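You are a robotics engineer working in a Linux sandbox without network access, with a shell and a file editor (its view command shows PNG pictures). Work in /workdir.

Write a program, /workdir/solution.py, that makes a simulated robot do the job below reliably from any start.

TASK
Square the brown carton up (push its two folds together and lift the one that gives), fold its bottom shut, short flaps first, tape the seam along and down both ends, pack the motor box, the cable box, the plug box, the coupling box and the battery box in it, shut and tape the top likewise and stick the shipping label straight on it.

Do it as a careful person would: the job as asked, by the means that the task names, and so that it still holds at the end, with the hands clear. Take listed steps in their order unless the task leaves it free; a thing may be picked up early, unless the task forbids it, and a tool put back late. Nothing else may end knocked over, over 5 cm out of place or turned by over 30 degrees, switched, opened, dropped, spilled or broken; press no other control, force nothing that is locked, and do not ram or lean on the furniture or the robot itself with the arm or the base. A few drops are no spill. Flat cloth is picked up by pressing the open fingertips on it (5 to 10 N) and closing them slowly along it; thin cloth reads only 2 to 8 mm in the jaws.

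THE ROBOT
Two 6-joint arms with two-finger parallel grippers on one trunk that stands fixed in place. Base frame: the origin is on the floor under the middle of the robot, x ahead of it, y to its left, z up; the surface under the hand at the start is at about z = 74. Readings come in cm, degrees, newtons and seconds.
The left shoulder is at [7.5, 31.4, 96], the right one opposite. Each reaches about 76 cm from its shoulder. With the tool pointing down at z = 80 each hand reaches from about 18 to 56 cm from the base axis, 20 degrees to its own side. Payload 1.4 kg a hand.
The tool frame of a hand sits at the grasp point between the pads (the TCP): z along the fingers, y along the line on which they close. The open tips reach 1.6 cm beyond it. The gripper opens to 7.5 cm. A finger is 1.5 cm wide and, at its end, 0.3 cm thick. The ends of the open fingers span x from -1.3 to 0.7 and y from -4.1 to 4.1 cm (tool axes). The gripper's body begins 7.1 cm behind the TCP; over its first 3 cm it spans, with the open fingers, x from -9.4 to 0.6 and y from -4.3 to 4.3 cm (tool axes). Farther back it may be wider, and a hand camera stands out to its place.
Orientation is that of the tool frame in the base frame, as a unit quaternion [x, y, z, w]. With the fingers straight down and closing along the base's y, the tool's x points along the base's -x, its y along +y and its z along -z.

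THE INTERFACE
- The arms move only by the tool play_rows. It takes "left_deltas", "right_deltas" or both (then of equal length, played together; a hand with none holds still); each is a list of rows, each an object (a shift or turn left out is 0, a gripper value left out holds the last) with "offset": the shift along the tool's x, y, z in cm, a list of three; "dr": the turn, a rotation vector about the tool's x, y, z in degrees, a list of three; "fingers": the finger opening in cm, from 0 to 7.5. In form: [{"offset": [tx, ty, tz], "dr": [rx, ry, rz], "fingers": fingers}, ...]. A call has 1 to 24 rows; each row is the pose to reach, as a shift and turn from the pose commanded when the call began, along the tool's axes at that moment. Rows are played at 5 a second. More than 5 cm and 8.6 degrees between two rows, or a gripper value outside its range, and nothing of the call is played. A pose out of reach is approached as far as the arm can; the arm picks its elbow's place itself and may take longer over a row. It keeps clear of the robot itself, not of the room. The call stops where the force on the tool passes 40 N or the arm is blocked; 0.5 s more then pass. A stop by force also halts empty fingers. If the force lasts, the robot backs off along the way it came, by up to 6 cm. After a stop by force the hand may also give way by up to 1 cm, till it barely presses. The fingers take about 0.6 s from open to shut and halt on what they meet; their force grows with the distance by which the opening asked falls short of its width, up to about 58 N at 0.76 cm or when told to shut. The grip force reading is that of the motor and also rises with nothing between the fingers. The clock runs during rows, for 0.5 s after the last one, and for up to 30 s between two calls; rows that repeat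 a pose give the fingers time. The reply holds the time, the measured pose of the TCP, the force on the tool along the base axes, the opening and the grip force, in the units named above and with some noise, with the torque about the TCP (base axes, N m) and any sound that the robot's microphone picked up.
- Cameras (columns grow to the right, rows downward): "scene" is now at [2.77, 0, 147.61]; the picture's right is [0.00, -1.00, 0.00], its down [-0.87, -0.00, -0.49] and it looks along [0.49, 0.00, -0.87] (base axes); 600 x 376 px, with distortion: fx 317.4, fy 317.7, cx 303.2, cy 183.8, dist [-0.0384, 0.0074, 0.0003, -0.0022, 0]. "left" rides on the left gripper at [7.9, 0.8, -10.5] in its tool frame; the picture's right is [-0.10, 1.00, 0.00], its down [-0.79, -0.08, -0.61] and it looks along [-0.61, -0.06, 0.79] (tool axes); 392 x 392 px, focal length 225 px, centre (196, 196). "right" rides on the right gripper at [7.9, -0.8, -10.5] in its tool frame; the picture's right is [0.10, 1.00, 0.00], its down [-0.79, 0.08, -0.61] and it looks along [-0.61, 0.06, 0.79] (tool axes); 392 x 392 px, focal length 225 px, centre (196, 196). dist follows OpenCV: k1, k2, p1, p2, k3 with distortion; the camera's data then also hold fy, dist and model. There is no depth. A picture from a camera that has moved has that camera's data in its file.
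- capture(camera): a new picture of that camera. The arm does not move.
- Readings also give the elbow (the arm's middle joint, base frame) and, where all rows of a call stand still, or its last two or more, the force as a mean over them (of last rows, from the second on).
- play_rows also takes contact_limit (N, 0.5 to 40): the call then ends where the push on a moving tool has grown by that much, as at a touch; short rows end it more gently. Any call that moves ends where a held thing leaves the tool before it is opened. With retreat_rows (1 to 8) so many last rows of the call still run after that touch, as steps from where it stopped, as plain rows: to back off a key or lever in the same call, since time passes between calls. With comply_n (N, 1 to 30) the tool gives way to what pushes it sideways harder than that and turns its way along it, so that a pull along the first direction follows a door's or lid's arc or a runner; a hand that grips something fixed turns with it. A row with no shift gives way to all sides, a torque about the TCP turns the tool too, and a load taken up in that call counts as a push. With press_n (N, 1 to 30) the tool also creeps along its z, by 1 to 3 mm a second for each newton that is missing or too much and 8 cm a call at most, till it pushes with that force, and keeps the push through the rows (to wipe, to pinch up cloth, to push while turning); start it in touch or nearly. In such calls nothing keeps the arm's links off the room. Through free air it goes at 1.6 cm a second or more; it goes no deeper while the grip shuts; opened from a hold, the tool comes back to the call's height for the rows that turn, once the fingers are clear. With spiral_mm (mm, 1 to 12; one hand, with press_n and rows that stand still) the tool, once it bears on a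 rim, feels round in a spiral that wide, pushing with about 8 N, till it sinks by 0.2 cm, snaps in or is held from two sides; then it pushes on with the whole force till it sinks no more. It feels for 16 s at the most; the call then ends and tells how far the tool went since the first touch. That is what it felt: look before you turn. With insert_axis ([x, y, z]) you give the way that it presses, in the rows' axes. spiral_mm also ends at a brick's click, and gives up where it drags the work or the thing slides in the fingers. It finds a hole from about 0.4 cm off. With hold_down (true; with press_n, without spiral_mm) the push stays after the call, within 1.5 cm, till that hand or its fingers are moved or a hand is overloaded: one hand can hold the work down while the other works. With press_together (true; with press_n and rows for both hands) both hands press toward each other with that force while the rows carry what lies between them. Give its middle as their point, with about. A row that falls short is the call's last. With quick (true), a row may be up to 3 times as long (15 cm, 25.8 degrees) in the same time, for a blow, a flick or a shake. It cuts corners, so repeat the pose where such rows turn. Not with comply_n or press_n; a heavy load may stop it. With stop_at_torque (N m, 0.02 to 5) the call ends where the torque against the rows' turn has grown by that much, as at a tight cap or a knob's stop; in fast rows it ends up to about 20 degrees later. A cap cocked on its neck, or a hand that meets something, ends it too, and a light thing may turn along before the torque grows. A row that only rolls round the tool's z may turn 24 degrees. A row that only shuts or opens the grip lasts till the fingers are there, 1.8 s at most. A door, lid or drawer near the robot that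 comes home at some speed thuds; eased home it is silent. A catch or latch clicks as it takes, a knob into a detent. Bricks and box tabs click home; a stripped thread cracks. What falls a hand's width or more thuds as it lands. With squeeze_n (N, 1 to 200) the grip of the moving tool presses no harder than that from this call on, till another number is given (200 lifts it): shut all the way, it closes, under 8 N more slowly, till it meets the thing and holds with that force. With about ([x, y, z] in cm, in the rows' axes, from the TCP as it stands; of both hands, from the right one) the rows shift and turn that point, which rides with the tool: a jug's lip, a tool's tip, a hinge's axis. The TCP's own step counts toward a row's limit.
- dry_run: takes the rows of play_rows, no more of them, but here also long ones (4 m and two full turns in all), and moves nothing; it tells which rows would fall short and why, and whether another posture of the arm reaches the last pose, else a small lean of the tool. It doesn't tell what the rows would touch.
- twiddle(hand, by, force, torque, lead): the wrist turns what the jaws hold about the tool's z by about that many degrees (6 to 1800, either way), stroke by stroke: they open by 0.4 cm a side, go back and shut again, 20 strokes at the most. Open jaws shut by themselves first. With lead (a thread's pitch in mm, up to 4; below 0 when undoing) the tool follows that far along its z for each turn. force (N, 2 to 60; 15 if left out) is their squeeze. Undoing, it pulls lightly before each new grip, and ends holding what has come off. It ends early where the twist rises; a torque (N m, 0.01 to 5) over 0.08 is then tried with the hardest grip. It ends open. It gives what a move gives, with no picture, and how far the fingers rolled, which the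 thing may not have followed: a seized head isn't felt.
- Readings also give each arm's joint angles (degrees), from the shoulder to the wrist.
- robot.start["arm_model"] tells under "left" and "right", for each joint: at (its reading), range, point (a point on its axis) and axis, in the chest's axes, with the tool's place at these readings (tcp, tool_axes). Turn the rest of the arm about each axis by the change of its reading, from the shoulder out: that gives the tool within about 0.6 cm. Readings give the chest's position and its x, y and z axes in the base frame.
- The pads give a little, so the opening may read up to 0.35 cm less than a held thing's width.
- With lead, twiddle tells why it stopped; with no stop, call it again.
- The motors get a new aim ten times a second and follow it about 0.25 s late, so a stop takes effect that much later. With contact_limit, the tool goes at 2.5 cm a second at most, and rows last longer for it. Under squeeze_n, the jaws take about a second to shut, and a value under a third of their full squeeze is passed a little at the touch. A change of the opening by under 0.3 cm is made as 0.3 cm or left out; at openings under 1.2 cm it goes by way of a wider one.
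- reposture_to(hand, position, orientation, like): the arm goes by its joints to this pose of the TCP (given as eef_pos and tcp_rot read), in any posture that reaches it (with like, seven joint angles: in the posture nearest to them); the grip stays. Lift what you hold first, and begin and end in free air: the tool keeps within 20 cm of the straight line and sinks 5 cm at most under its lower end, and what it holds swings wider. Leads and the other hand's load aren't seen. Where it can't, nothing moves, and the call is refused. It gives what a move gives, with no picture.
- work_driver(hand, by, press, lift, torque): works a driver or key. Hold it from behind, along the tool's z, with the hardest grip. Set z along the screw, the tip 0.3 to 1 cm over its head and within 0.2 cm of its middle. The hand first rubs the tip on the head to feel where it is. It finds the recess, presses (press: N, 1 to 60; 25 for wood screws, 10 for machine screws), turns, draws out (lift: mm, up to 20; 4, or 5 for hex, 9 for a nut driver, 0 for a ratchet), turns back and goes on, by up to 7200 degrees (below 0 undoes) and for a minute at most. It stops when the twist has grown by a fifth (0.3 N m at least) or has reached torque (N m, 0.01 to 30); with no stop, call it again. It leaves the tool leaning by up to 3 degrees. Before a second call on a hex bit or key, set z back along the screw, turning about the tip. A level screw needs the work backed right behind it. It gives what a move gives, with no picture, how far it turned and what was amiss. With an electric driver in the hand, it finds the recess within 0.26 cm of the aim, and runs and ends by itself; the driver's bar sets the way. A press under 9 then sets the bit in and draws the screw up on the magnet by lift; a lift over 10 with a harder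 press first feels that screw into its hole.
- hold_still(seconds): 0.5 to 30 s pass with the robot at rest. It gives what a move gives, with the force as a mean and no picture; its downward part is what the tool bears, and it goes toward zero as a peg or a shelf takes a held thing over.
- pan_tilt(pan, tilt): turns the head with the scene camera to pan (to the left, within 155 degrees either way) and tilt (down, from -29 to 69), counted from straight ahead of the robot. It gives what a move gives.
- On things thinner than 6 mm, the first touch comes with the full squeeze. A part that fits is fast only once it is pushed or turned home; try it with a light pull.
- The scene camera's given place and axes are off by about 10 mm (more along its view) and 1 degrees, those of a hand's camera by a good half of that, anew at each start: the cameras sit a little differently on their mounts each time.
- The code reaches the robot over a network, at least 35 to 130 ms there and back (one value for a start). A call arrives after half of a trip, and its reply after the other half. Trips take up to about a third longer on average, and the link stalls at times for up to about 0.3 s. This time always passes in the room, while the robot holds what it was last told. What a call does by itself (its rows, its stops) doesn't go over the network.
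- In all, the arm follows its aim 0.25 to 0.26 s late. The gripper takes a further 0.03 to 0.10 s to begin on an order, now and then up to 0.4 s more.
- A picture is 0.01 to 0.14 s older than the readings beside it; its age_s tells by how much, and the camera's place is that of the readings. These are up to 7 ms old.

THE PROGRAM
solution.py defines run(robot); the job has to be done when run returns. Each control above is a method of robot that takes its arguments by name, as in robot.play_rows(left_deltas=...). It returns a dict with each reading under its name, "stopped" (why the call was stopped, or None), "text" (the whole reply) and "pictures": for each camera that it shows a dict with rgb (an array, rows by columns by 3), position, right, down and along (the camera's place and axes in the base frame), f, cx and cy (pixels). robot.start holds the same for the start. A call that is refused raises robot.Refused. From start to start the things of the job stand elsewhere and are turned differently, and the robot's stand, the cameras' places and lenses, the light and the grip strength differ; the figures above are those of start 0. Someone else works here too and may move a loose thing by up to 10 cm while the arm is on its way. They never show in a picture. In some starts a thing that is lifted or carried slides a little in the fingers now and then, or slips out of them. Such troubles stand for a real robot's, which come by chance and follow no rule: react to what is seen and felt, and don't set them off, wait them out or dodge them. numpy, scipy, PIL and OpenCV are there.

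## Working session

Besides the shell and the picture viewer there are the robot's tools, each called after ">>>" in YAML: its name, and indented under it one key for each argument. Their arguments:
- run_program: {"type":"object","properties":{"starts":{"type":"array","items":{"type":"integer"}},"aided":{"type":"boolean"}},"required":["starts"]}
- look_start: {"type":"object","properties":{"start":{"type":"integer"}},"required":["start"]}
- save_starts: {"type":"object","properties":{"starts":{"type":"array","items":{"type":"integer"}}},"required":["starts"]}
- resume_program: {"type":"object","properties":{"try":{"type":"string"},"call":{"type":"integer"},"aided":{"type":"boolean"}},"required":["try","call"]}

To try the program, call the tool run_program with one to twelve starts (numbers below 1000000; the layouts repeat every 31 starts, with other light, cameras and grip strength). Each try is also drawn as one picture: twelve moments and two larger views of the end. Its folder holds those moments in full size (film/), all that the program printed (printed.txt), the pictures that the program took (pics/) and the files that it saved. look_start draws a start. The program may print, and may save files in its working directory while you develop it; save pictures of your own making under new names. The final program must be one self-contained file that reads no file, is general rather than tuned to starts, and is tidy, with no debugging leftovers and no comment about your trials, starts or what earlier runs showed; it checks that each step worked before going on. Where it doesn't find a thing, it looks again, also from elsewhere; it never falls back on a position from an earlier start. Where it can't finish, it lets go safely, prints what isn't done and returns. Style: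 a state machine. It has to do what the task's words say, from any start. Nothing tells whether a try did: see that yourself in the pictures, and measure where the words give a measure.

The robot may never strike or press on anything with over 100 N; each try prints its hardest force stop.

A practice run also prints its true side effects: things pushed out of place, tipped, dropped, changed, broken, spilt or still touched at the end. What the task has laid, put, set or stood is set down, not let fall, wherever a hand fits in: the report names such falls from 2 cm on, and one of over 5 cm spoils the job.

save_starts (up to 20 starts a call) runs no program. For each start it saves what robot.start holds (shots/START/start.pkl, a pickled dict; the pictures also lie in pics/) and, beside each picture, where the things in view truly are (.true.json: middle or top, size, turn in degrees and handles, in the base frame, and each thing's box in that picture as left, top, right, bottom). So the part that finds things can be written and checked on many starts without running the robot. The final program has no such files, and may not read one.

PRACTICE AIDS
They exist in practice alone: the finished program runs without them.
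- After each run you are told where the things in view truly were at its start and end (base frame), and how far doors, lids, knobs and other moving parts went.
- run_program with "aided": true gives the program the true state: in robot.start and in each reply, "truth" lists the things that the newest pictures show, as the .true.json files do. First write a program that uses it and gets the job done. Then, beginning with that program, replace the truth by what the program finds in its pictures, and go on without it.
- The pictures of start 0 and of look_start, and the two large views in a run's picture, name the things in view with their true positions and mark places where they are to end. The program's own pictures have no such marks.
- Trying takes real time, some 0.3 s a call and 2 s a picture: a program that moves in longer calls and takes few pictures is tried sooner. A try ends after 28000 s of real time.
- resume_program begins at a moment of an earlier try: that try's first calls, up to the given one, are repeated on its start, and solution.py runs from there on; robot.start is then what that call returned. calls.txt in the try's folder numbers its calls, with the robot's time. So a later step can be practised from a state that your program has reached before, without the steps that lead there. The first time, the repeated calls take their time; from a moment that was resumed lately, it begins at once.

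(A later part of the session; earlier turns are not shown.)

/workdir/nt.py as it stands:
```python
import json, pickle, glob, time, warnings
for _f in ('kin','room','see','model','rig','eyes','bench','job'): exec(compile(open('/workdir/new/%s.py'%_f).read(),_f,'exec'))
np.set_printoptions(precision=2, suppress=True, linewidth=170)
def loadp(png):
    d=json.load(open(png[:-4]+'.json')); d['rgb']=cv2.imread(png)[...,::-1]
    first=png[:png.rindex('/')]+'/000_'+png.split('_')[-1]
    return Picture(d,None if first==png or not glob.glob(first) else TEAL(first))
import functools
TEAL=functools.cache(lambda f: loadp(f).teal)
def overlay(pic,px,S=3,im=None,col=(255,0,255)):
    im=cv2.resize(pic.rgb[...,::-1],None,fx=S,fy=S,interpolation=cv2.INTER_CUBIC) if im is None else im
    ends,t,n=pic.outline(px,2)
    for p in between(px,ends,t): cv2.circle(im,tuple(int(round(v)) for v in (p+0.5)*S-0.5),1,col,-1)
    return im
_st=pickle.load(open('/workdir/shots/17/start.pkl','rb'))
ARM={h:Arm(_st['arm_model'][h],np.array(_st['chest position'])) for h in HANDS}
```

View /workdir/view/a.png

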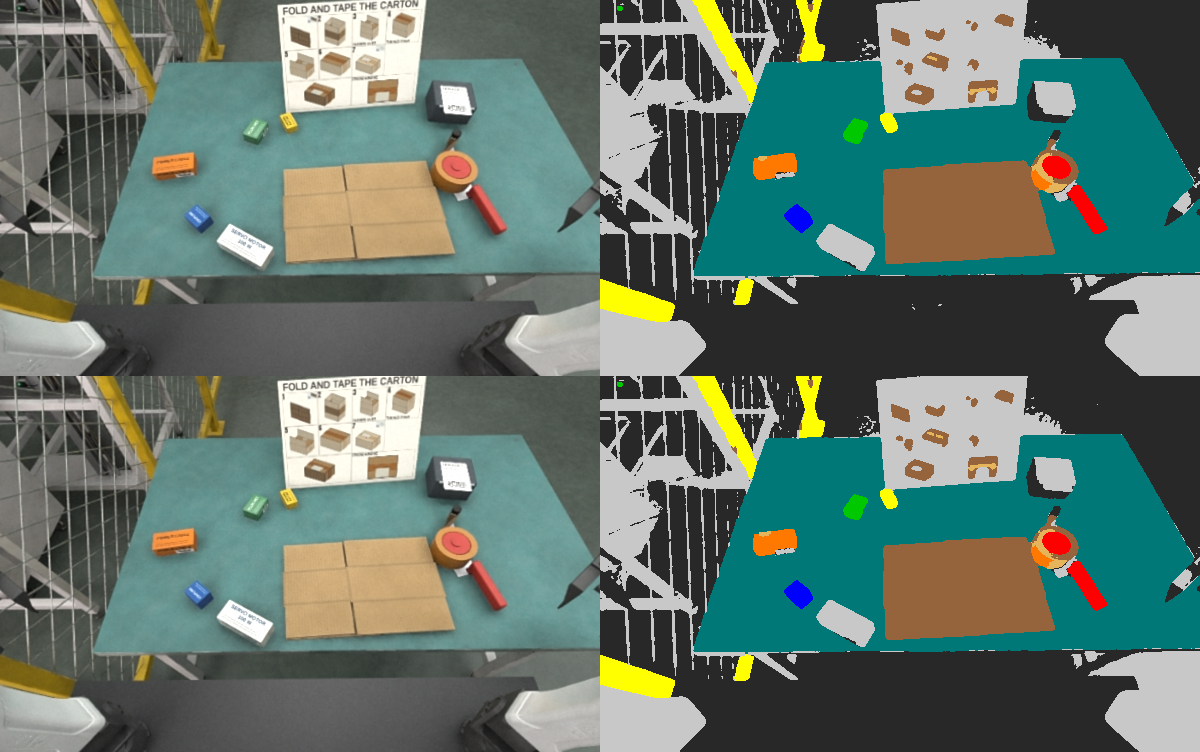

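```bash
cd /workdir; ls; wc -l new/*.py
```

```text
__pycache__
a1.py
a2.py
a3.py
a4.py
a5.py
a_.py
an1.py
build.sh
c1.py
c2.py
c3.py
c4.py
c5.py
c6.py
c7.py
c8.py
calib2.pkl
calibdata.pkl
ck.py
dr.sh
dry.py
e_.py
ed.py
exp
lastpics.py
layouts.pkl
layouts.py
lg.sh
mk.sh
mock.py
montage.py
mv.py
mv2.py
mvs.py
new
new_b125
nt.py
pics
plot.py
runs
s10.py
s11.py
s12.py
s13.py
s14.py
s15.py
s16.py
s17.py
s18.py
s19.py
s2.py
s20.py
s21.py
s22.py
s23.py
s24.py
s25.py
s26.py
s27.py
s28.py
s29.py
s3.py
s30.py
s31.py
s32.py
s33.py
s34.py
s35.py
s36.py
s37.py
s38.py
s39.py
s4.py
s40.py
s41.py
s42.py
s43.py
s5.py
s6.py
s7.py
s8.py
s9.py
search1.py
shots
sight.py
solution.py
src
start0
tools.py
v1.py
view
   155 new/bench.py
   138 new/dev.py
   224 new/eyes.py
   759 new/job.py
   203 new/kin.py
    80 new/model.py
   255 new/rig.py
   125 new/room.py
   177 new/see.py
  2116 total
```

```bash
cd /workdir; cat new/eyes.py
```

```text
class Eyes:
    """Finds the things of the job by laying their outlines on the edges in pictures."""
    CARD = "brown tape"
    HEAD_TILT = 58
    FENCE = 12.5  # from the table's edge
    SLANT = 0.65  # the flat carton seems to slope away by so many degrees, its near edges being in shade

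    # The joints' ranges for looking with a hand, and how far off its aim the target may lie: at ease, and failing that.
    VIEWING = (((-60, -35, 30, -30, 35, -100), (55, 60, 150, 80, 135, 100), 13), ((-50, -20, 30, -30, 12, -110), (50, 65, 140, 82, 120, 110), 21))

    def __init__(self, rig):
        self.rig = rig
        pics = {name: Picture(pic) for name, pic in rig.robot.start["pictures"].items()}
        self.teal = {name: pic.teal for name, pic in pics.items()}
        self.seat = {h: inv(rig.ideal[h].fk(rig.motors[h])) @ pics[h].T for h in HANDS}
        self.mount = {name: np.eye(4) for name in ("scene",) + HANDS}
        self.size = {name: size for name, (size, _) in BOXES.items()}
        self.table = None

    def capture(self, name):
        """A picture with its camera's true pose; one from a hand also holds the joints' readings."""
        rig = self.rig
        pic = Picture(rig.robot.capture(camera=name)["pictures"][name], self.teal[name])
        if name in HANDS:
            q = rig.ideal[name].ik(pic.T @ inv(self.seat[name]))[0]
            pic.readings = q + rig.give(name, q)
            pic.hand = rig.arm[name].fk(pic.readings + rig.bias[name])
            pic.T = pic.hand @ self.seat[name]
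        pic.T = pic.T @ self.mount[name]
        return pic

    def viewpoints(self, hand, target, count, face):
        """Joint angles, as unlike as may be, at which the hand's camera looks past the fingers at a target that faces this way."""
        rig = self.rig
        for low, high, cone in self.VIEWING:
            Q = rig.room.random.uniform(low, high, (150000, 6))
            _, tcp, R = rig.arm[hand].frames(Q)
            line = target - tcp - R @ self.seat[hand][:3, 3]
            way = np.linalg.norm(line, axis=1)
            ahead = R @ self.seat[hand][:3, :3] @ unit((0, -0.3, 1))
            Q = Q[((ahead * line).sum(1) > cos(cone) * way) & (way > 26) & (way < 46) & (line @ face < -(0.45 + 0.15 * face[2]) * way)]
            Q = Q[rig.gauge(hand, 7.5, alone=False)(Q).min((1, 2)) > 3] if len(Q) else Q
            if len(Q) > 3 * count:
                break
        if not len(Q):
            return []
        chosen = [Q[np.argmin(np.abs(Q - np.median(Q, 0)).sum(1))]]
        while len(chosen) < count:
            chosen.append(Q[np.argmax(np.linalg.norm((Q[:, None] - chosen) * Room.WEIGHT ** 0.5, axis=2).min(1))])
        return chosen

    def views(self, hand, target, count, face=Z):
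        """Pictures of the target from the hand's camera, each from elsewhere."""
        rig = self.rig
        ahead = self.viewpoints(hand, target, count, face)
        while ahead:
            rig.travel({hand: ahead.pop(int(np.argmin([np.abs(q - rig.goal[hand]).sum() for q in ahead])))}, {hand: 7.5})
            rig.wait(0.5)
            yield self.capture(hand)

    def calibrate(self):
        """Measure how the cameras sit and how far the joints lie from their readings, on views of the flat carton. Gives its values."""
        rig = self.rig
        self.mount["scene"] = np.eye(4)
        rig.read(rig.robot.pan_tilt(pan=0, tilt=self.HEAD_TILT))
        rig.wait(0.5)
        before = self.capture("scene")
        place = self.flat_carton(before)
        if place is None:
            raise Trouble("the flat carton is not to be seen")
        self.surroundings(before)
        pics = []
        for h in HANDS:
            pics += [(h, pic) for pic in self.views(h, vec(*place[:2], TABLE), 7)]
            rig.park(h)
        after = self.capture("scene")
        again = self.flat_carton(after)
        if again is None or np.abs(again - place).max() > 0.5:
            raise Trouble("the carton was moved while it was measured")
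        return self.reconcile(place, after, pics)

    def reconcile(self, place, scene, pics):
        """Fit the carton's place and slant, the head camera's error, and each arm's joint errors, foot and camera mount."""
        rig = self.rig

        def arms(x):
            return {h: (v[:6], rig.shift(h, v[:6]) + v[6:9], nudge(v[9:])) for h, v in zip(HANDS, x[12:].reshape(2, 15))}

        def draw(x):
            points = apply(pose((*x[:2], TABLE)) @ nudge(vec(0, 0, *x[3:6], 0)) @ pose((0, 0, -TABLE)), corners(lying_blocks((0, 0, x[2], 2))))
            errors, px = arms(x), [scene.project(points, scene.T @ nudge(x[6:12]))]
            for h, pic in pics:
                bias, shift, mount = errors[h]
                px.append(pic.project(points, pose(shift) @ rig.ideal[h].fk(pic.readings + bias) @ self.seat[h] @ mount))
            return px
        sights = [(pic, "brown", "table") for pic in [scene] + [pic for _, pic in pics]]
        arm = (0.5, 0.4, 0.6, 2.2, 1.6, 1.7, 0.15, 0.1, 0.1, 0.35, 0.35, 0.7, 0.35, 0.35, 0.45)
        x, misfits = fit(draw, sights, (*place[:3], 0, 0, self.SLANT, *np.zeros(36)), (4, 4, 3, 0.1, 0.2, 0.2, 0.6, 0.6, 1.7, 0.6, 0.6, 0.7) + arm * 2,
                         (40, 40, 30, 20, 12, 8, 5, 4, 3, 3), 3)
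        if np.mean([len(m) > 50 and np.median(np.abs(m)) < 1.5 for m in misfits]) < 0.7:
            raise Trouble("the views of the carton do not agree")
        self.mount["scene"] = nudge(x[6:12])
        for h, (bias, shift, self.mount[h]) in arms(x).items():
            rig.correct(h, bias, shift)
        return vec(*x[:3], 2)

    def flat_carton(self, pic):
        """Place, yaw and corner angle of the flat carton, in a picture whose camera is known only roughly."""
        for px in pic.patches("brown", 2000):
            (x, y), sides, angle = cv2.minAreaRect(pic.on_level(px, TABLE + 0.8)[:, :2].astype(np.float32))
            if 35 < max(sides) < 48 and 22 < min(sides) < 33:
                yaw = wrap(angle + 90 * (sides[0] > sides[1]), 180)
                return vec(x - 8.5 * sin(yaw), y + 8.5 * cos(yaw), yaw, 2)
        return None

    def surroundings(self, pic):
        """Note the table's outline, the fence that runs along its left side and the white board that stands at its back."""
        self.table = cv2.convexHull(pic.on_level(pic.patches("table")[0], TABLE)[:, :2].astype(np.float32))
        fixtures = self.rig.room.things["fixtures"] = [block(pose((60, self.table[..., 1].max() + self.FENCE + 10, 100)), (240, 20, 200))]
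        for px in pic.patches("white", 2500):
            p = pic.on_level(px, TABLE)
            foot = p[p[:, 0] < np.percentile(p[:, 0], 1) + 8]
            if foot[:, 0].min() > 55:
                x, (low, high) = np.percentile(foot[:, 0], 3), np.percentile(foot[:, 1], (0, 100))
                fixtures.append(block(pose((x + 12, (low + high) / 2, TABLE + 15)), (24, high - low, 30)))
                break

    def inside_table(self, p):
        return cv2.pointPolygonTest(self.table, (float(p[0]), float(p[1])), True)

    def middles(self, pic, colours, height, areas, taken=(), glare=""):
        """Where on the table the patches of these colours lie whose size, in square cm, is in the given range; not in the blocks taken.

        glare names colours that part of a patch may show instead."""
        for px in pic.patches(colours + glare):
            p = pic.on_level(px.mean(0), height)
            area = len(px) * (apply(inv(pic.T), p)[2] / pic.f[0]) ** 2
            if areas[0] < area < areas[1] and sample(pic.mask(colours), px).sum() > 6:
                if self.inside_table(p) > -2 and not (taken and distances(p, taken).min() < 1):
                    yield tuple((2 * p[:2]).round() / 2)

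    def carton(self, pic, shape, guess, spread, angles):
        """The values of the carton's shape near the guess or, failing that, with one of these corner angles anywhere its colour is."""
        sight, reaches = (pic, self.CARD, "table white"), (20, 14, 9, 6, 4, 3, 2, 2)
        score, values = match(sight, shape, [guess], spread, reaches)
        if score < 0.62 and angles:
            guesses = [guess]
            for angle in angles:
                middle = corners(shape(vec(*guess[:3], angle, *guess[4:]))).mean((0, 1))
                guesses += [vec(*(guess[:2] + p - middle[:2]), guess[2] + yaw, angle, *guess[4:])
                            for p in self.middles(pic, self.CARD, middle[2], (200, 2000)) for yaw in (0, -25, 25, -50, 50)]
            score, values = match(sight, shape, guesses, spread, reaches)
        return values if score > 0.45 else None

    def thing(self, pic, name, near=None, taken=()):
        """The pose of a box, the gun or the label: about the pose near, or else anywhere but in the blocks taken."""
        guesses = None if near is None else [(*near[:2, 3], bearing(near[:3, 0]))]
        if name in BOXES:
            return self.box(pic, name, guesses, taken)
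        return self.gun(pic, guesses) if name == "gun" else self.label(pic, guesses, taken)

    def level(self, sight, shape, height, guesses, spread, reaches):
        """How well a thing that lies level at this height fits, and its pose. Seen from a hand, the height may be a little off."""
        spread = (*spread, 0.01 if sight[0].hand is None else 0.3)
        score, values = match(sight, lambda v: shape(flat(*v)), [(*guess, height) for guess in guesses], spread, reaches)
        return (score, flat(*values)) if score and abs(values[3] - height) < 2.2 else (0, None)

    def box(self, pic, name, guesses, taken):
        """Glare may make a box look grey or brown, and at the table's edge it stands against the floor.

        One that has fallen may lie on another side; then its size is noted anew."""
        size, colour = self.size[name], BOXES[name][1]
        sights = (pic, colour + " grey", "table brown"), (pic, colour + " grey brown tape", "table"), (pic, colour, "not " + colour)

        def laid(size, *search):
            return max(((*self.level(sight, lambda T: [block(T, size)], TABLE + size[2] / 2, *search), size) for sight in sights), key=first)
        if guesses:
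            score, T, _ = laid(size, guesses, (1, 1, 8), (14, 9, 6, 4, 3, 2))
            return T if score > 0.55 else None
        areas = size[0] * size[1] * vec(0.25, 3)
        middles = {p for glare in ("", " grey brown") for p in self.middles(pic, colour, TABLE + 0.7 * size[2], areas, taken, glare)}
        search = [(*p, yaw) for p in middles for yaw in range(0, 180, 30)], (2, 2, 25), (6, 5, 4, 3, 2, 2)
        best = laid(size, *search)
        if best[0] < 0.7:
            sides = [s for s in itertools.permutations(size) if s[2] < 7.5 and (s[0] > s[1]) == (size[0] > size[1])]
            best = max((laid(s, *search) for s in sides), key=lambda found: found[0] + 0.12 * (found[2] == size))
        if best[0] < 0.55:
            return None
        self.size[name] = best[2]
        return best[1]

    def gun(self, pic, guesses):
        if not guesses:
            middles = np.array(list(self.middles(pic, "red", GUN_HEIGHT + 2, (8, 70))))
            pairs = [(hub, bearing(hub - handle) - bearing(HUB - HANDLE)) for hub, handle in itertools.permutations(middles, 2)
                     if 9 < np.linalg.norm(hub - handle) < 16]
            guesses = [(*(hub - (turn(Z, yaw) @ HUB)[:2]), yaw) for hub, yaw in pairs]
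        sight = (pic, "red", "table tape brown orange")
        score, values = match(sight, lambda v: red_parts(flat(*v, GUN_HEIGHT)), guesses, (1.5, 1.5, 6), (14, 9, 6, 4, 3, 2))
        return flat(*values, GUN_HEIGHT) if score > 0.5 else None

    def label(self, pic, guesses, taken=(), height=LABEL_HEIGHT):
        guesses = guesses or [(*p, yaw) for p in self.middles(pic, "paper", height, (35, 130), taken) for yaw in (0, -30, 30, -60, 60)]
        score, T = self.level((pic, "paper", "not paper"), lambda T: [block(T, LABEL)], height, guesses, (2, 2, 20), (8, 6, 4, 3, 2, 2))
        return T if score > 0.5 else None

    def taped(self, pic, points, across):
        """Whether there is tape at all of these points: it shows less blue than the card on either side of it."""
        blue = sample(pic.tint[..., 1], pic.project(points[:, None] + np.outer((-5.5, 5.5, -1.2, 0, 1.2), across)))
        return (blue[:, :2].min(1) - blue[:, 2:].min(1)).min() > 0.12

    def held(self, hand, name, grip):
        """The tool's pose in the frame of the box or gun that it holds, which may have slid or turned between the pads."""
        pic = self.capture(hand)
        sight = (pic, "orange tape yellow", "not orange tape yellow red") if name == "gun" else (pic, BOXES[name][1] + " white", "table brown")

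        def shape(values):
            T = pic.hand @ nudge(values) @ inv(grip)
            return disc(T @ pose(HUB), 5.33, 4.8) if name == "gun" else [block(T, self.size[name])]
        guesses = [(0, 0, 0, 0, angle, 0) for angle in (0, -8, 8)]
        score, values = match(sight, shape, guesses, (0.6, 0.15, 0.4, 0.7, 5, 0.7), (30, 20, 12, 8, 5, 3, 3))
        return grip @ inv(nudge(values)) if score > 0.35 else None
```

```bash
cd /workdir; cat new/see.py new/model.py; cat sight.py
```

```text
CORNERS = np.array([(x, y, z) for x in (-1, 1) for y in (-1, 1) for z in (-1, 1)], float)
COLOURS = {  # log red/green and log blue/green, less those of the table
    "table": [(0, 0)], "grey": [(0.34, 0)], "brown": [(0.52, -0.3)], "tape": [(0.7, -0.62)],
    "orange": [(0.9, -0.75), (0.9, -1.1)], "yellow": [(0.42, -0.8), (0.5, -1.3)],
    "green": [(-0.2, -0.32), (0.02, -0.24)], "blue": [(-0.2, 0.5), (0.05, 0.33)], "red": [(1.15, -0.08)]}


def corners(blocks):
    """The eight corners of each block."""
    T = np.array([T for T, _ in blocks])
    return np.einsum("bij,bkj->bki", T[:, :3, :3], CORNERS * np.array([half for _, half in blocks])[:, None]) + T[:, None, :3, 3]


def sample(image, px):
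    px = np.asarray(px, np.float32)
    return cv2.remap(image, px.reshape(len(px), -1, 2), None, cv2.INTER_LINEAR).reshape(px.shape[:-1] + image.shape[2:])


def between(px, ends, t):
    """Points part of the way between pairs of projected corners."""
    px = px.reshape(-1, 2)
    return px[ends[:, 0]] * (1 - t[:, None]) + px[ends[:, 1]] * t[:, None]


def commonest_teal(tints):
    """The least red of the colours that are common among these."""
    counts, reds, blues = np.histogram2d(*tints.T, bins=60, range=((-0.9, 0.3), (-0.6, 0.6)))
    counts = cv2.GaussianBlur(counts, (0, 0), 1)
    i, j = np.argwhere((counts == cv2.dilate(counts, np.ones((7, 7)))) & (counts > 0.12 * counts.max()))[0]
    return vec(reds[i], blues[j]) + 0.01


class Picture:
    """A picture without its lens's distortion, its pixels sorted by colour, and the camera's pose T."""

    def __init__(self, pic, teal=None):
        """teal is the table's colour as this camera shows it; if it is not given, the table must fill much of the picture."""
        u, _, vt = np.linalg.svd(np.column_stack([pic["right"], pic["down"], pic["along"]]))
        self.T, self.hand = pose(pic["position"], u @ vt), None
        self.f = vec(pic["f"], pic.get("fy", pic["f"]))
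        self.c = vec(pic["cx"], pic["cy"]) - 0.5
        K = np.array([[self.f[0], 0, self.c[0]], [0, self.f[1], self.c[1]], [0, 0, 1]])
        self.rgb = cv2.undistort(np.ascontiguousarray(pic["rgb"]), K, np.array(pic.get("dist", np.zeros(5)), float))
        smooth = cv2.GaussianBlur(self.rgb.astype(np.float32), (0, 0), 0.6) + 4
        tint = np.log(smooth[..., ::2] / smooth[..., 1:2])
        table = (np.abs(tint - (commonest_teal(tint[smooth[..., 1] > 50]) if teal is None else teal[:2])).max(-1) < 0.08) & (smooth[..., 1] > 50)
        self.teal = np.median(np.dstack([tint, smooth[..., 1]])[table], 0) if teal is None or table.mean() > 0.05 else teal
        self.tint, self.light = tint - self.teal[:2], smooth[..., 1] / self.teal[2]
        self.look = np.dstack([self.tint, 0.15 * np.minimum(self.light, 1.8)])
        unlike = np.array([np.min([((self.tint - np.float32(t)) ** 2).sum(-1) for t in tints], 0) for tints in COLOURS.values()])
        for d, nearest in zip(unlike, unlike == unlike.min(0)):  # a thin fringe of mixed colour goes to what lies beside it
            d += 10 - 10 * cv2.dilate(cv2.erode(nearest.astype(np.uint8), np.ones((3, 3))), np.ones((7, 7)))
        lit = smooth.max(-1) > 0.17 * self.teal[2]
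        self.colour = {name: nearest & lit for name, nearest in zip(COLOURS, unlike == unlike.min(0))}
        self.colour["white"] = self.colour["grey"] & (self.light > 0.85)
        self.colour["dark"] = self.colour["grey"] & (self.light < 0.7) | ~lit
        self.colour["paper"] = self.colour["white"] & (self.light > 0.7 * cv2.dilate(self.light, np.ones((41, 41))))
        self.masks = {}

    def mask(self, colours):
        """The pixels of any of these colours; with "not" before them, all others."""
        if colours not in self.masks:
            names = colours.split()
            self.masks[colours] = (np.any([self.colour[name] for name in names if name != "not"], 0) != ("not" in names)).astype(np.float32)
        return self.masks[colours]

    def patches(self, colours, least=12):
        """The pixels of each patch of these colours, the largest first."""
        mask = cv2.morphologyEx(self.mask(colours).astype(np.uint8), cv2.MORPH_OPEN, np.ones((2, 2), np.uint8), anchor=(0, 0))
        _, labels, stats, _ = cv2.connectedComponentsWithStats(cv2.morphologyEx(mask, cv2.MORPH_CLOSE, np.ones((3, 3), np.uint8)))
        return [np.argwhere(labels == i)[:, ::-1] for i in 1 + np.argsort(-stats[1:, 4])[:16] if stats[i, 4] >= least]

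    def project(self, p, T=None):
        """Pixels of points; NaN for those that are not before the camera."""
        q = apply(inv(self.T if T is None else T), p)
        return q[..., :2] / np.where(q[..., 2:] > 1, q[..., 2:], np.nan) * self.f + self.c

    def on_level(self, px, z):
        xy = (np.asarray(px, float) - self.c) / self.f
        d = np.concatenate([xy, np.ones(xy.shape[:-1] + (1,))], -1) @ self.T[:3, :3].T
        return self.T[:3, 3] + d * ((z - self.T[2, 3]) / d[..., 2:])

    def outline(self, px, spacing=2.5):
        """Points on the outline of projected blocks: the two corners that each lies between, how far along, and its normal."""
        ends, lines = [], []
        for b in np.flatnonzero(np.isfinite(px).all((1, 2))):
            hull = 8 * b + cv2.convexHull(px[b].astype(np.float32), returnPoints=False).ravel()
            ends.append(np.column_stack([hull, np.roll(hull, -1)]))
        if not ends:
            return np.zeros((0, 2), int), np.zeros(0), np.zeros((0, 2))
        starts = np.cumsum([0] + [len(e) for e in ends[:-1]])
        ends, px = np.vstack(ends), px.reshape(-1, 2)
        a, d = px[ends[:, 0]], px[ends[:, 1]] - px[ends[:, 0]]
        length = np.linalg.norm(d, axis=1)
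        normal = d[:, ::-1] * (1, -1) / (length[:, None] + 1e-9)
        count = np.minimum(length / spacing + 0.4, 200).astype(int)
        i = np.repeat(np.arange(len(ends)), count)
        t = (np.arange(len(i)) - (np.cumsum(count) - count)[i] + 0.5) / count[i]
        at = a[i] + d[i] * t[:, None]
        outside = np.maximum.reduceat((at + 0.3 * normal[i]) @ normal.T - (a * normal).sum(1), starts, 1).min(1) > 0
        keep = outside & (at > 3).all(1) & (at < vec(*self.rgb.shape[1::-1]) - 4).all(1)
        return ends[i[keep]], t[keep], normal[i[keep]]

    def edges(self, px, colours, ground, reach):
        """Look across the outline, up to reach pixels either way, for where the colours give way to those of the ground.

        Gives the outline's points for which such an edge is seen, and how far along its normal each edge lies."""
        ends, t, normal = self.outline(px)
        if not len(t):
            return ends, t, normal, t
        at = between(px, ends, t)
        steps = np.arange(-reach - 3, reach + 3.1, 0.5)
        line = at[:, None] + normal[:, None] * steps[:, None]
        own, other = (sample(self.mask(c), line) for c in (colours, ground))
        total = np.cumsum(own - other, 1)
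        best = 6 + np.argmax((total - 0.002 * np.abs(steps))[:, 6:-6], 1)
        rows, near = np.arange(len(t))[:, None], best[:, None] + np.arange(-5, 7)
        seen = (own[rows, near[:, :5]].mean(1) > 0.6) & (other[rows, near[:, -3:]].mean(1) > 0.5)
        tint = sample(self.look, line[rows, near])
        inner, outer = tint[:, :2].mean(1, keepdims=True), tint[:, -2:].mean(1, keepdims=True)
        share = ((tint - outer) * (inner - outer)).sum(-1) / (((inner - outer) ** 2).sum(-1) + 1e-6)
        shift = steps[near[:, 0]] - 0.25 + 0.5 * share.clip(0, 1).sum(1)
        return ends[seen], t[seen], normal[seen], ((at * normal).sum(1) + shift)[seen]


def misfit(px, edges):
    """By how many pixels the projected blocks' outline misses each edge."""
    ends, t, normal, level = edges
    return np.nan_to_num((between(px, ends, t) * normal).sum(1) - level)


def fit(draw, sights, guess, spread, reaches, noise=1):
    """The values for which outlines lie best on the edges seen, and the misfits in each sight.

    draw(values) gives projected blocks for each sight, which is a picture, the thing's colours and the ground's.
    The values keep to the guess within about their spread where the pictures, good to noise pixels, don't tell."""
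    guess, spread = vec(*guess), vec(*spread)
    x = guess
    for reach in reaches:
        edges = [pic.edges(px, colours, ground, reach) for px, (pic, colours, ground) in zip(draw(x), sights)]

        def errors(x):
            return np.concatenate([misfit(px, e) for px, e in zip(draw(x), edges)])
        r = errors(x)
        J = np.column_stack([(errors(x + d) - r) * 1e3 for d in np.diag(spread) * 1e-3])
        step = np.zeros(len(x))
        for scale in (0.5, 0.3, 0.2):
            w = 1 / (1 + ((r + J @ step) / max(scale * reach, 0.5)) ** 2) / max(noise, reach / 3) ** 2
            step = -np.linalg.solve(J.T * w @ J + np.eye(len(x)), J.T * w @ r + (x - guess) / spread)
        x = x + step * spread
    return x, [misfit(px, e) for px, e in zip(draw(x), edges)]


def agreement(sight, px):
    """The share of the blocks' outline, as far as nothing hides it, along which the picture shows an edge."""
    pic, colours, ground = sight
    ends, t, normal = pic.outline(px)
    if len(t) < 8:
        return 0.0
    beside = between(px, ends, t) + 2 * normal
    open_to_view = (sample(pic.mask(colours) + pic.mask(ground), beside) > 0.5).sum()
    size = np.ptp(between(px, ends, t), axis=0).max()
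    misses = misfit(px, pic.edges(px, colours, ground, 3)) / min(0.9 + size / 120, 2.5)
    return np.exp(-misses ** 2).sum() / max(open_to_view, 0.5 * len(t))


def match(sight, shape, guesses, spread, reaches):
    """How well shape(values) fits the picture at best, from any of the guesses, and those values."""
    def draw(values):
        return [sight[0].project(corners(shape(values)))]
    best = (0.0, None)
    for guess in guesses:
        values = fit(draw, [sight], guess, spread, reaches)[0]
        best = max(best, (agreement(sight, draw(values)[0]), values), key=first)
    return best


# The carton's frame lies at its middle, with x along the long walls. Flaps are listed in the order of FLAPS.
FLAPS = {"right": (-Y, 8.7, 5.05), "far": (X, 12.17, 4.65), "left": (Y, 8.7, 5.05), "near": (-X, 12.17, 4.65)}
OPEN, SHUT = (0, 0, 0, 0), (90, 90, 90, 90)
MIDDLE = {"bottom up": TABLE + 13.55, "upright": TABLE + 5.25}
LID, FLOOR = 5.27, -4.45

# Size (along the fingers, across them, height) and colour, in the order of packing.
BOXES = {"motor": ((12.5, 5.2, 4.3), "white"), "cable": ((11.0, 5.5, 3.6), "orange tape"), "plug": ((7.0, 4.8, 3.2), "green"),
         "coupling": ((4.2, 5.2, 4.0), "blue"), "battery": ((3.4, 6.0, 2.6), "yellow")}
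WEIGHT = {"motor": 4.6, "cable": 1.8, "plug": 0.85, "coupling": 0.75, "battery": 0.35, "gun": 4.5}

# The gun's frame: x from the handle to the nose, z along the roll's axle, which stands upright on the table.
GUN_HEIGHT = TABLE + 2.9
HUB, HANDLE, ROLLER = vec(3.62, 1.15, 0), vec(-8.72, -1.44, 0), vec(13.9, -4.65, 0)
GUN_BALLS = np.array([(*HUB, 6.0), (9.5, -2.5, 0, 3.2), (13.5, -4.2, 0, 3.2)] + [(x, -1.44, 0, 1.8) for x in (-4, -7.5, -11, -14)])

# The label's frame: x along it, away from the end that sticks out of the feeder.
LABEL, LABEL_HEIGHT = (11.4, 7.6, 0.02), TABLE + 7.5


def carton_blocks(C, corner, upper, lower):
    """The carton's walls and flaps. corner is the angle between two walls; a flap's angle is 90 when it is shut."""
    d, n = vec(-cos(corner), sin(corner), 0), vec(sin(corner), cos(corner), 0)
    long, short = 8.5 * d + (0.06 + 0.14 * cos(corner)) * Y, 12 * X + 0.17 * cos(corner) * n
    walls = ((-long, -Y, 24.0), (short, n, 17.0), (long, Y, 24.0), (-short, -n, 17.0))
    blocks = []
    for (middle, out, width), (_, _, hinge), angles in zip(walls, FLAPS.values(), zip(upper, lower)):
        along = vec(-out[1], out[0], 0)
        blocks.append(block(C @ pose(middle, np.array([out, along, Z]).T), (0.38, width, 2 * hinge)))
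        for end, angle in zip((Z, -Z), angles):
            run, face = end * cos(angle) - out * sin(angle), out * cos(angle) + end * sin(angle)
            blocks.append(block(C @ pose(middle + end * hinge + 4.25 * run, np.array([face, along, run]).T), (0.38, width - 0.6, 8.5)))
    return blocks


def lying(x, y, yaw, corner):
    """The frame of a carton that lies on a long wall, whose middle is at x, y; its top points along yaw."""
    return flat(x, y, yaw) @ pose((0, -8.5 * cos(corner), 0.39 + 8.5 * sin(corner)), np.column_stack([Y, Z, X]))


def lying_blocks(values):
    return carton_blocks(lying(*values), values[3], OPEN, OPEN)


def standing(values, stance):
    return flat(*values[:3], MIDDLE[stance])


def standing_blocks(values, stance):
    """values: the carton's place and yaw, its corner angle and the angles of its upper flaps."""
    return carton_blocks(standing(values, stance), values[3], values[4:], OPEN if stance == "bottom up" else SHUT)


def box_balls(size):
    a, b, h = vec(*size) / 2 - 1
    return np.array([(x, y, z, 1.3) for x in np.linspace(-a, a, 2 + int(a)) for y in (-b, b) for z in (-h, h)])


def box_pose(values, size):
    return flat(*values[:3], TABLE + size[2] / 2)


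def gun_blocks(G):
    return [block(G @ pose(HUB), (10.8, 10.8, 5.8)), block(G @ pose(HANDLE), (12.6, 2.2, 3)), block(G @ pose((12, -3, 0)), (6.5, 5.5, 5.8))]


def disc(T, radius, height):
    """A disc, made of strips."""
    return [block(T @ flat(0, 0, angle, 0), (2 * radius * cos(5), 2 * radius * sin(5), height)) for angle in range(0, 180, 10)]


def red_parts(G):
    """The gun's handle and the face of its hub."""
    return [block(G @ pose(HANDLE), (12.4, 2.05, 2.6))] + disc(G @ pose(HUB + 2.45 * Z), 3.56, 0.1)


def feeder_blocks(L):
    return [block(L @ pose((2.7, 0, -3.8)), (11, 11.5, 7.5))]
"""python3 sight.py RUN call[:name] ... -> view/a.png with the estimate overlaid"""
from nt import *
import sys
def records(path):
    out=[]
    with open(path,'rb') as f:
        while True:
            try: out.append(pickle.load(f))
            except EOFError: return out
def get(run,n,name=None):
    d=glob.glob('/workdir/runs/%s*'%run)[0]
    R=[r for r in records(d+'/sights.pkl') if r[0]==n and name in (None,r[1])]
    calls=[l.split() for l in open(d+'/calls.txt')]
    caps=[int(c[0]) for c in calls if len(c)>3 and c[3]=='capture']
    fs=sorted(f for f in glob.glob(d+'/pics/*.png') if not f.split('/')[-1].startswith('000'))
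    pic=loadp(fs[caps.index(n)-len(caps)]); 
    if R: pic.T=R[-1][3]
    return pic,R
def shapes(r,name):
    _,_,ok,T,stance,carton,place=r[:7]
    if name=='carton': return lying_blocks(carton) if stance=='lying' else standing_blocks(carton,stance)
    if name not in place: return []
    P=place[name]
    return red_parts(P) if name=='gun' else [block(P,LABEL)] if name=='label' else [block(P,BOXES[name][0])]
PAL={'table':(120,120,0),'grey':(200,200,200),'brown':(60,100,150),'tape':(90,180,230),'orange':(0,120,255),'yellow':(0,255,255),'green':(0,200,0),'blue':(255,0,0),'red':(0,0,255),'dark':(40,40,40)}
def classes(pic):
    im=np.zeros(pic.rgb.shape,np.uint8)
    for k,c in PAL.items(): im[pic.colour[k]]=c
    return im
if __name__=='__main__':
    ims=[]
    for a in sys.argv[2:]:
        if a[0]=='-': continue
        n,_,name=a.partition(':'); pic,R=get(sys.argv[1],int(n),name or None)
        S=2; im=cv2.resize(pic.rgb[...,::-1],None,fx=S,fy=S,interpolation=cv2.INTER_CUBIC)
        for r in R:
            b=shapes(r,r[1])
            if b: overlay(pic,pic.project(corners(b)),S,im,(255,0,255) if r[2] else (0,0,255))
        out=[im]+([cv2.resize(classes(pic),None,fx=S,fy=S,interpolation=0)] if '-c' in sys.argv else [])
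        for im in out: ims.append(cv2.resize(im[:,224:976] if im.shape[1]>800 else im,(600,600),interpolation=cv2.INTER_AREA))
    k=2 if len(ims) in (2,4) else min(3,len(ims))
    while len(ims)%k: ims.append(ims[0]*0)
    cv2.imwrite('view/a.png',np.vstack([np.hstack(ims[i:i+k]) for i in range(0,len(ims),k)]))
```

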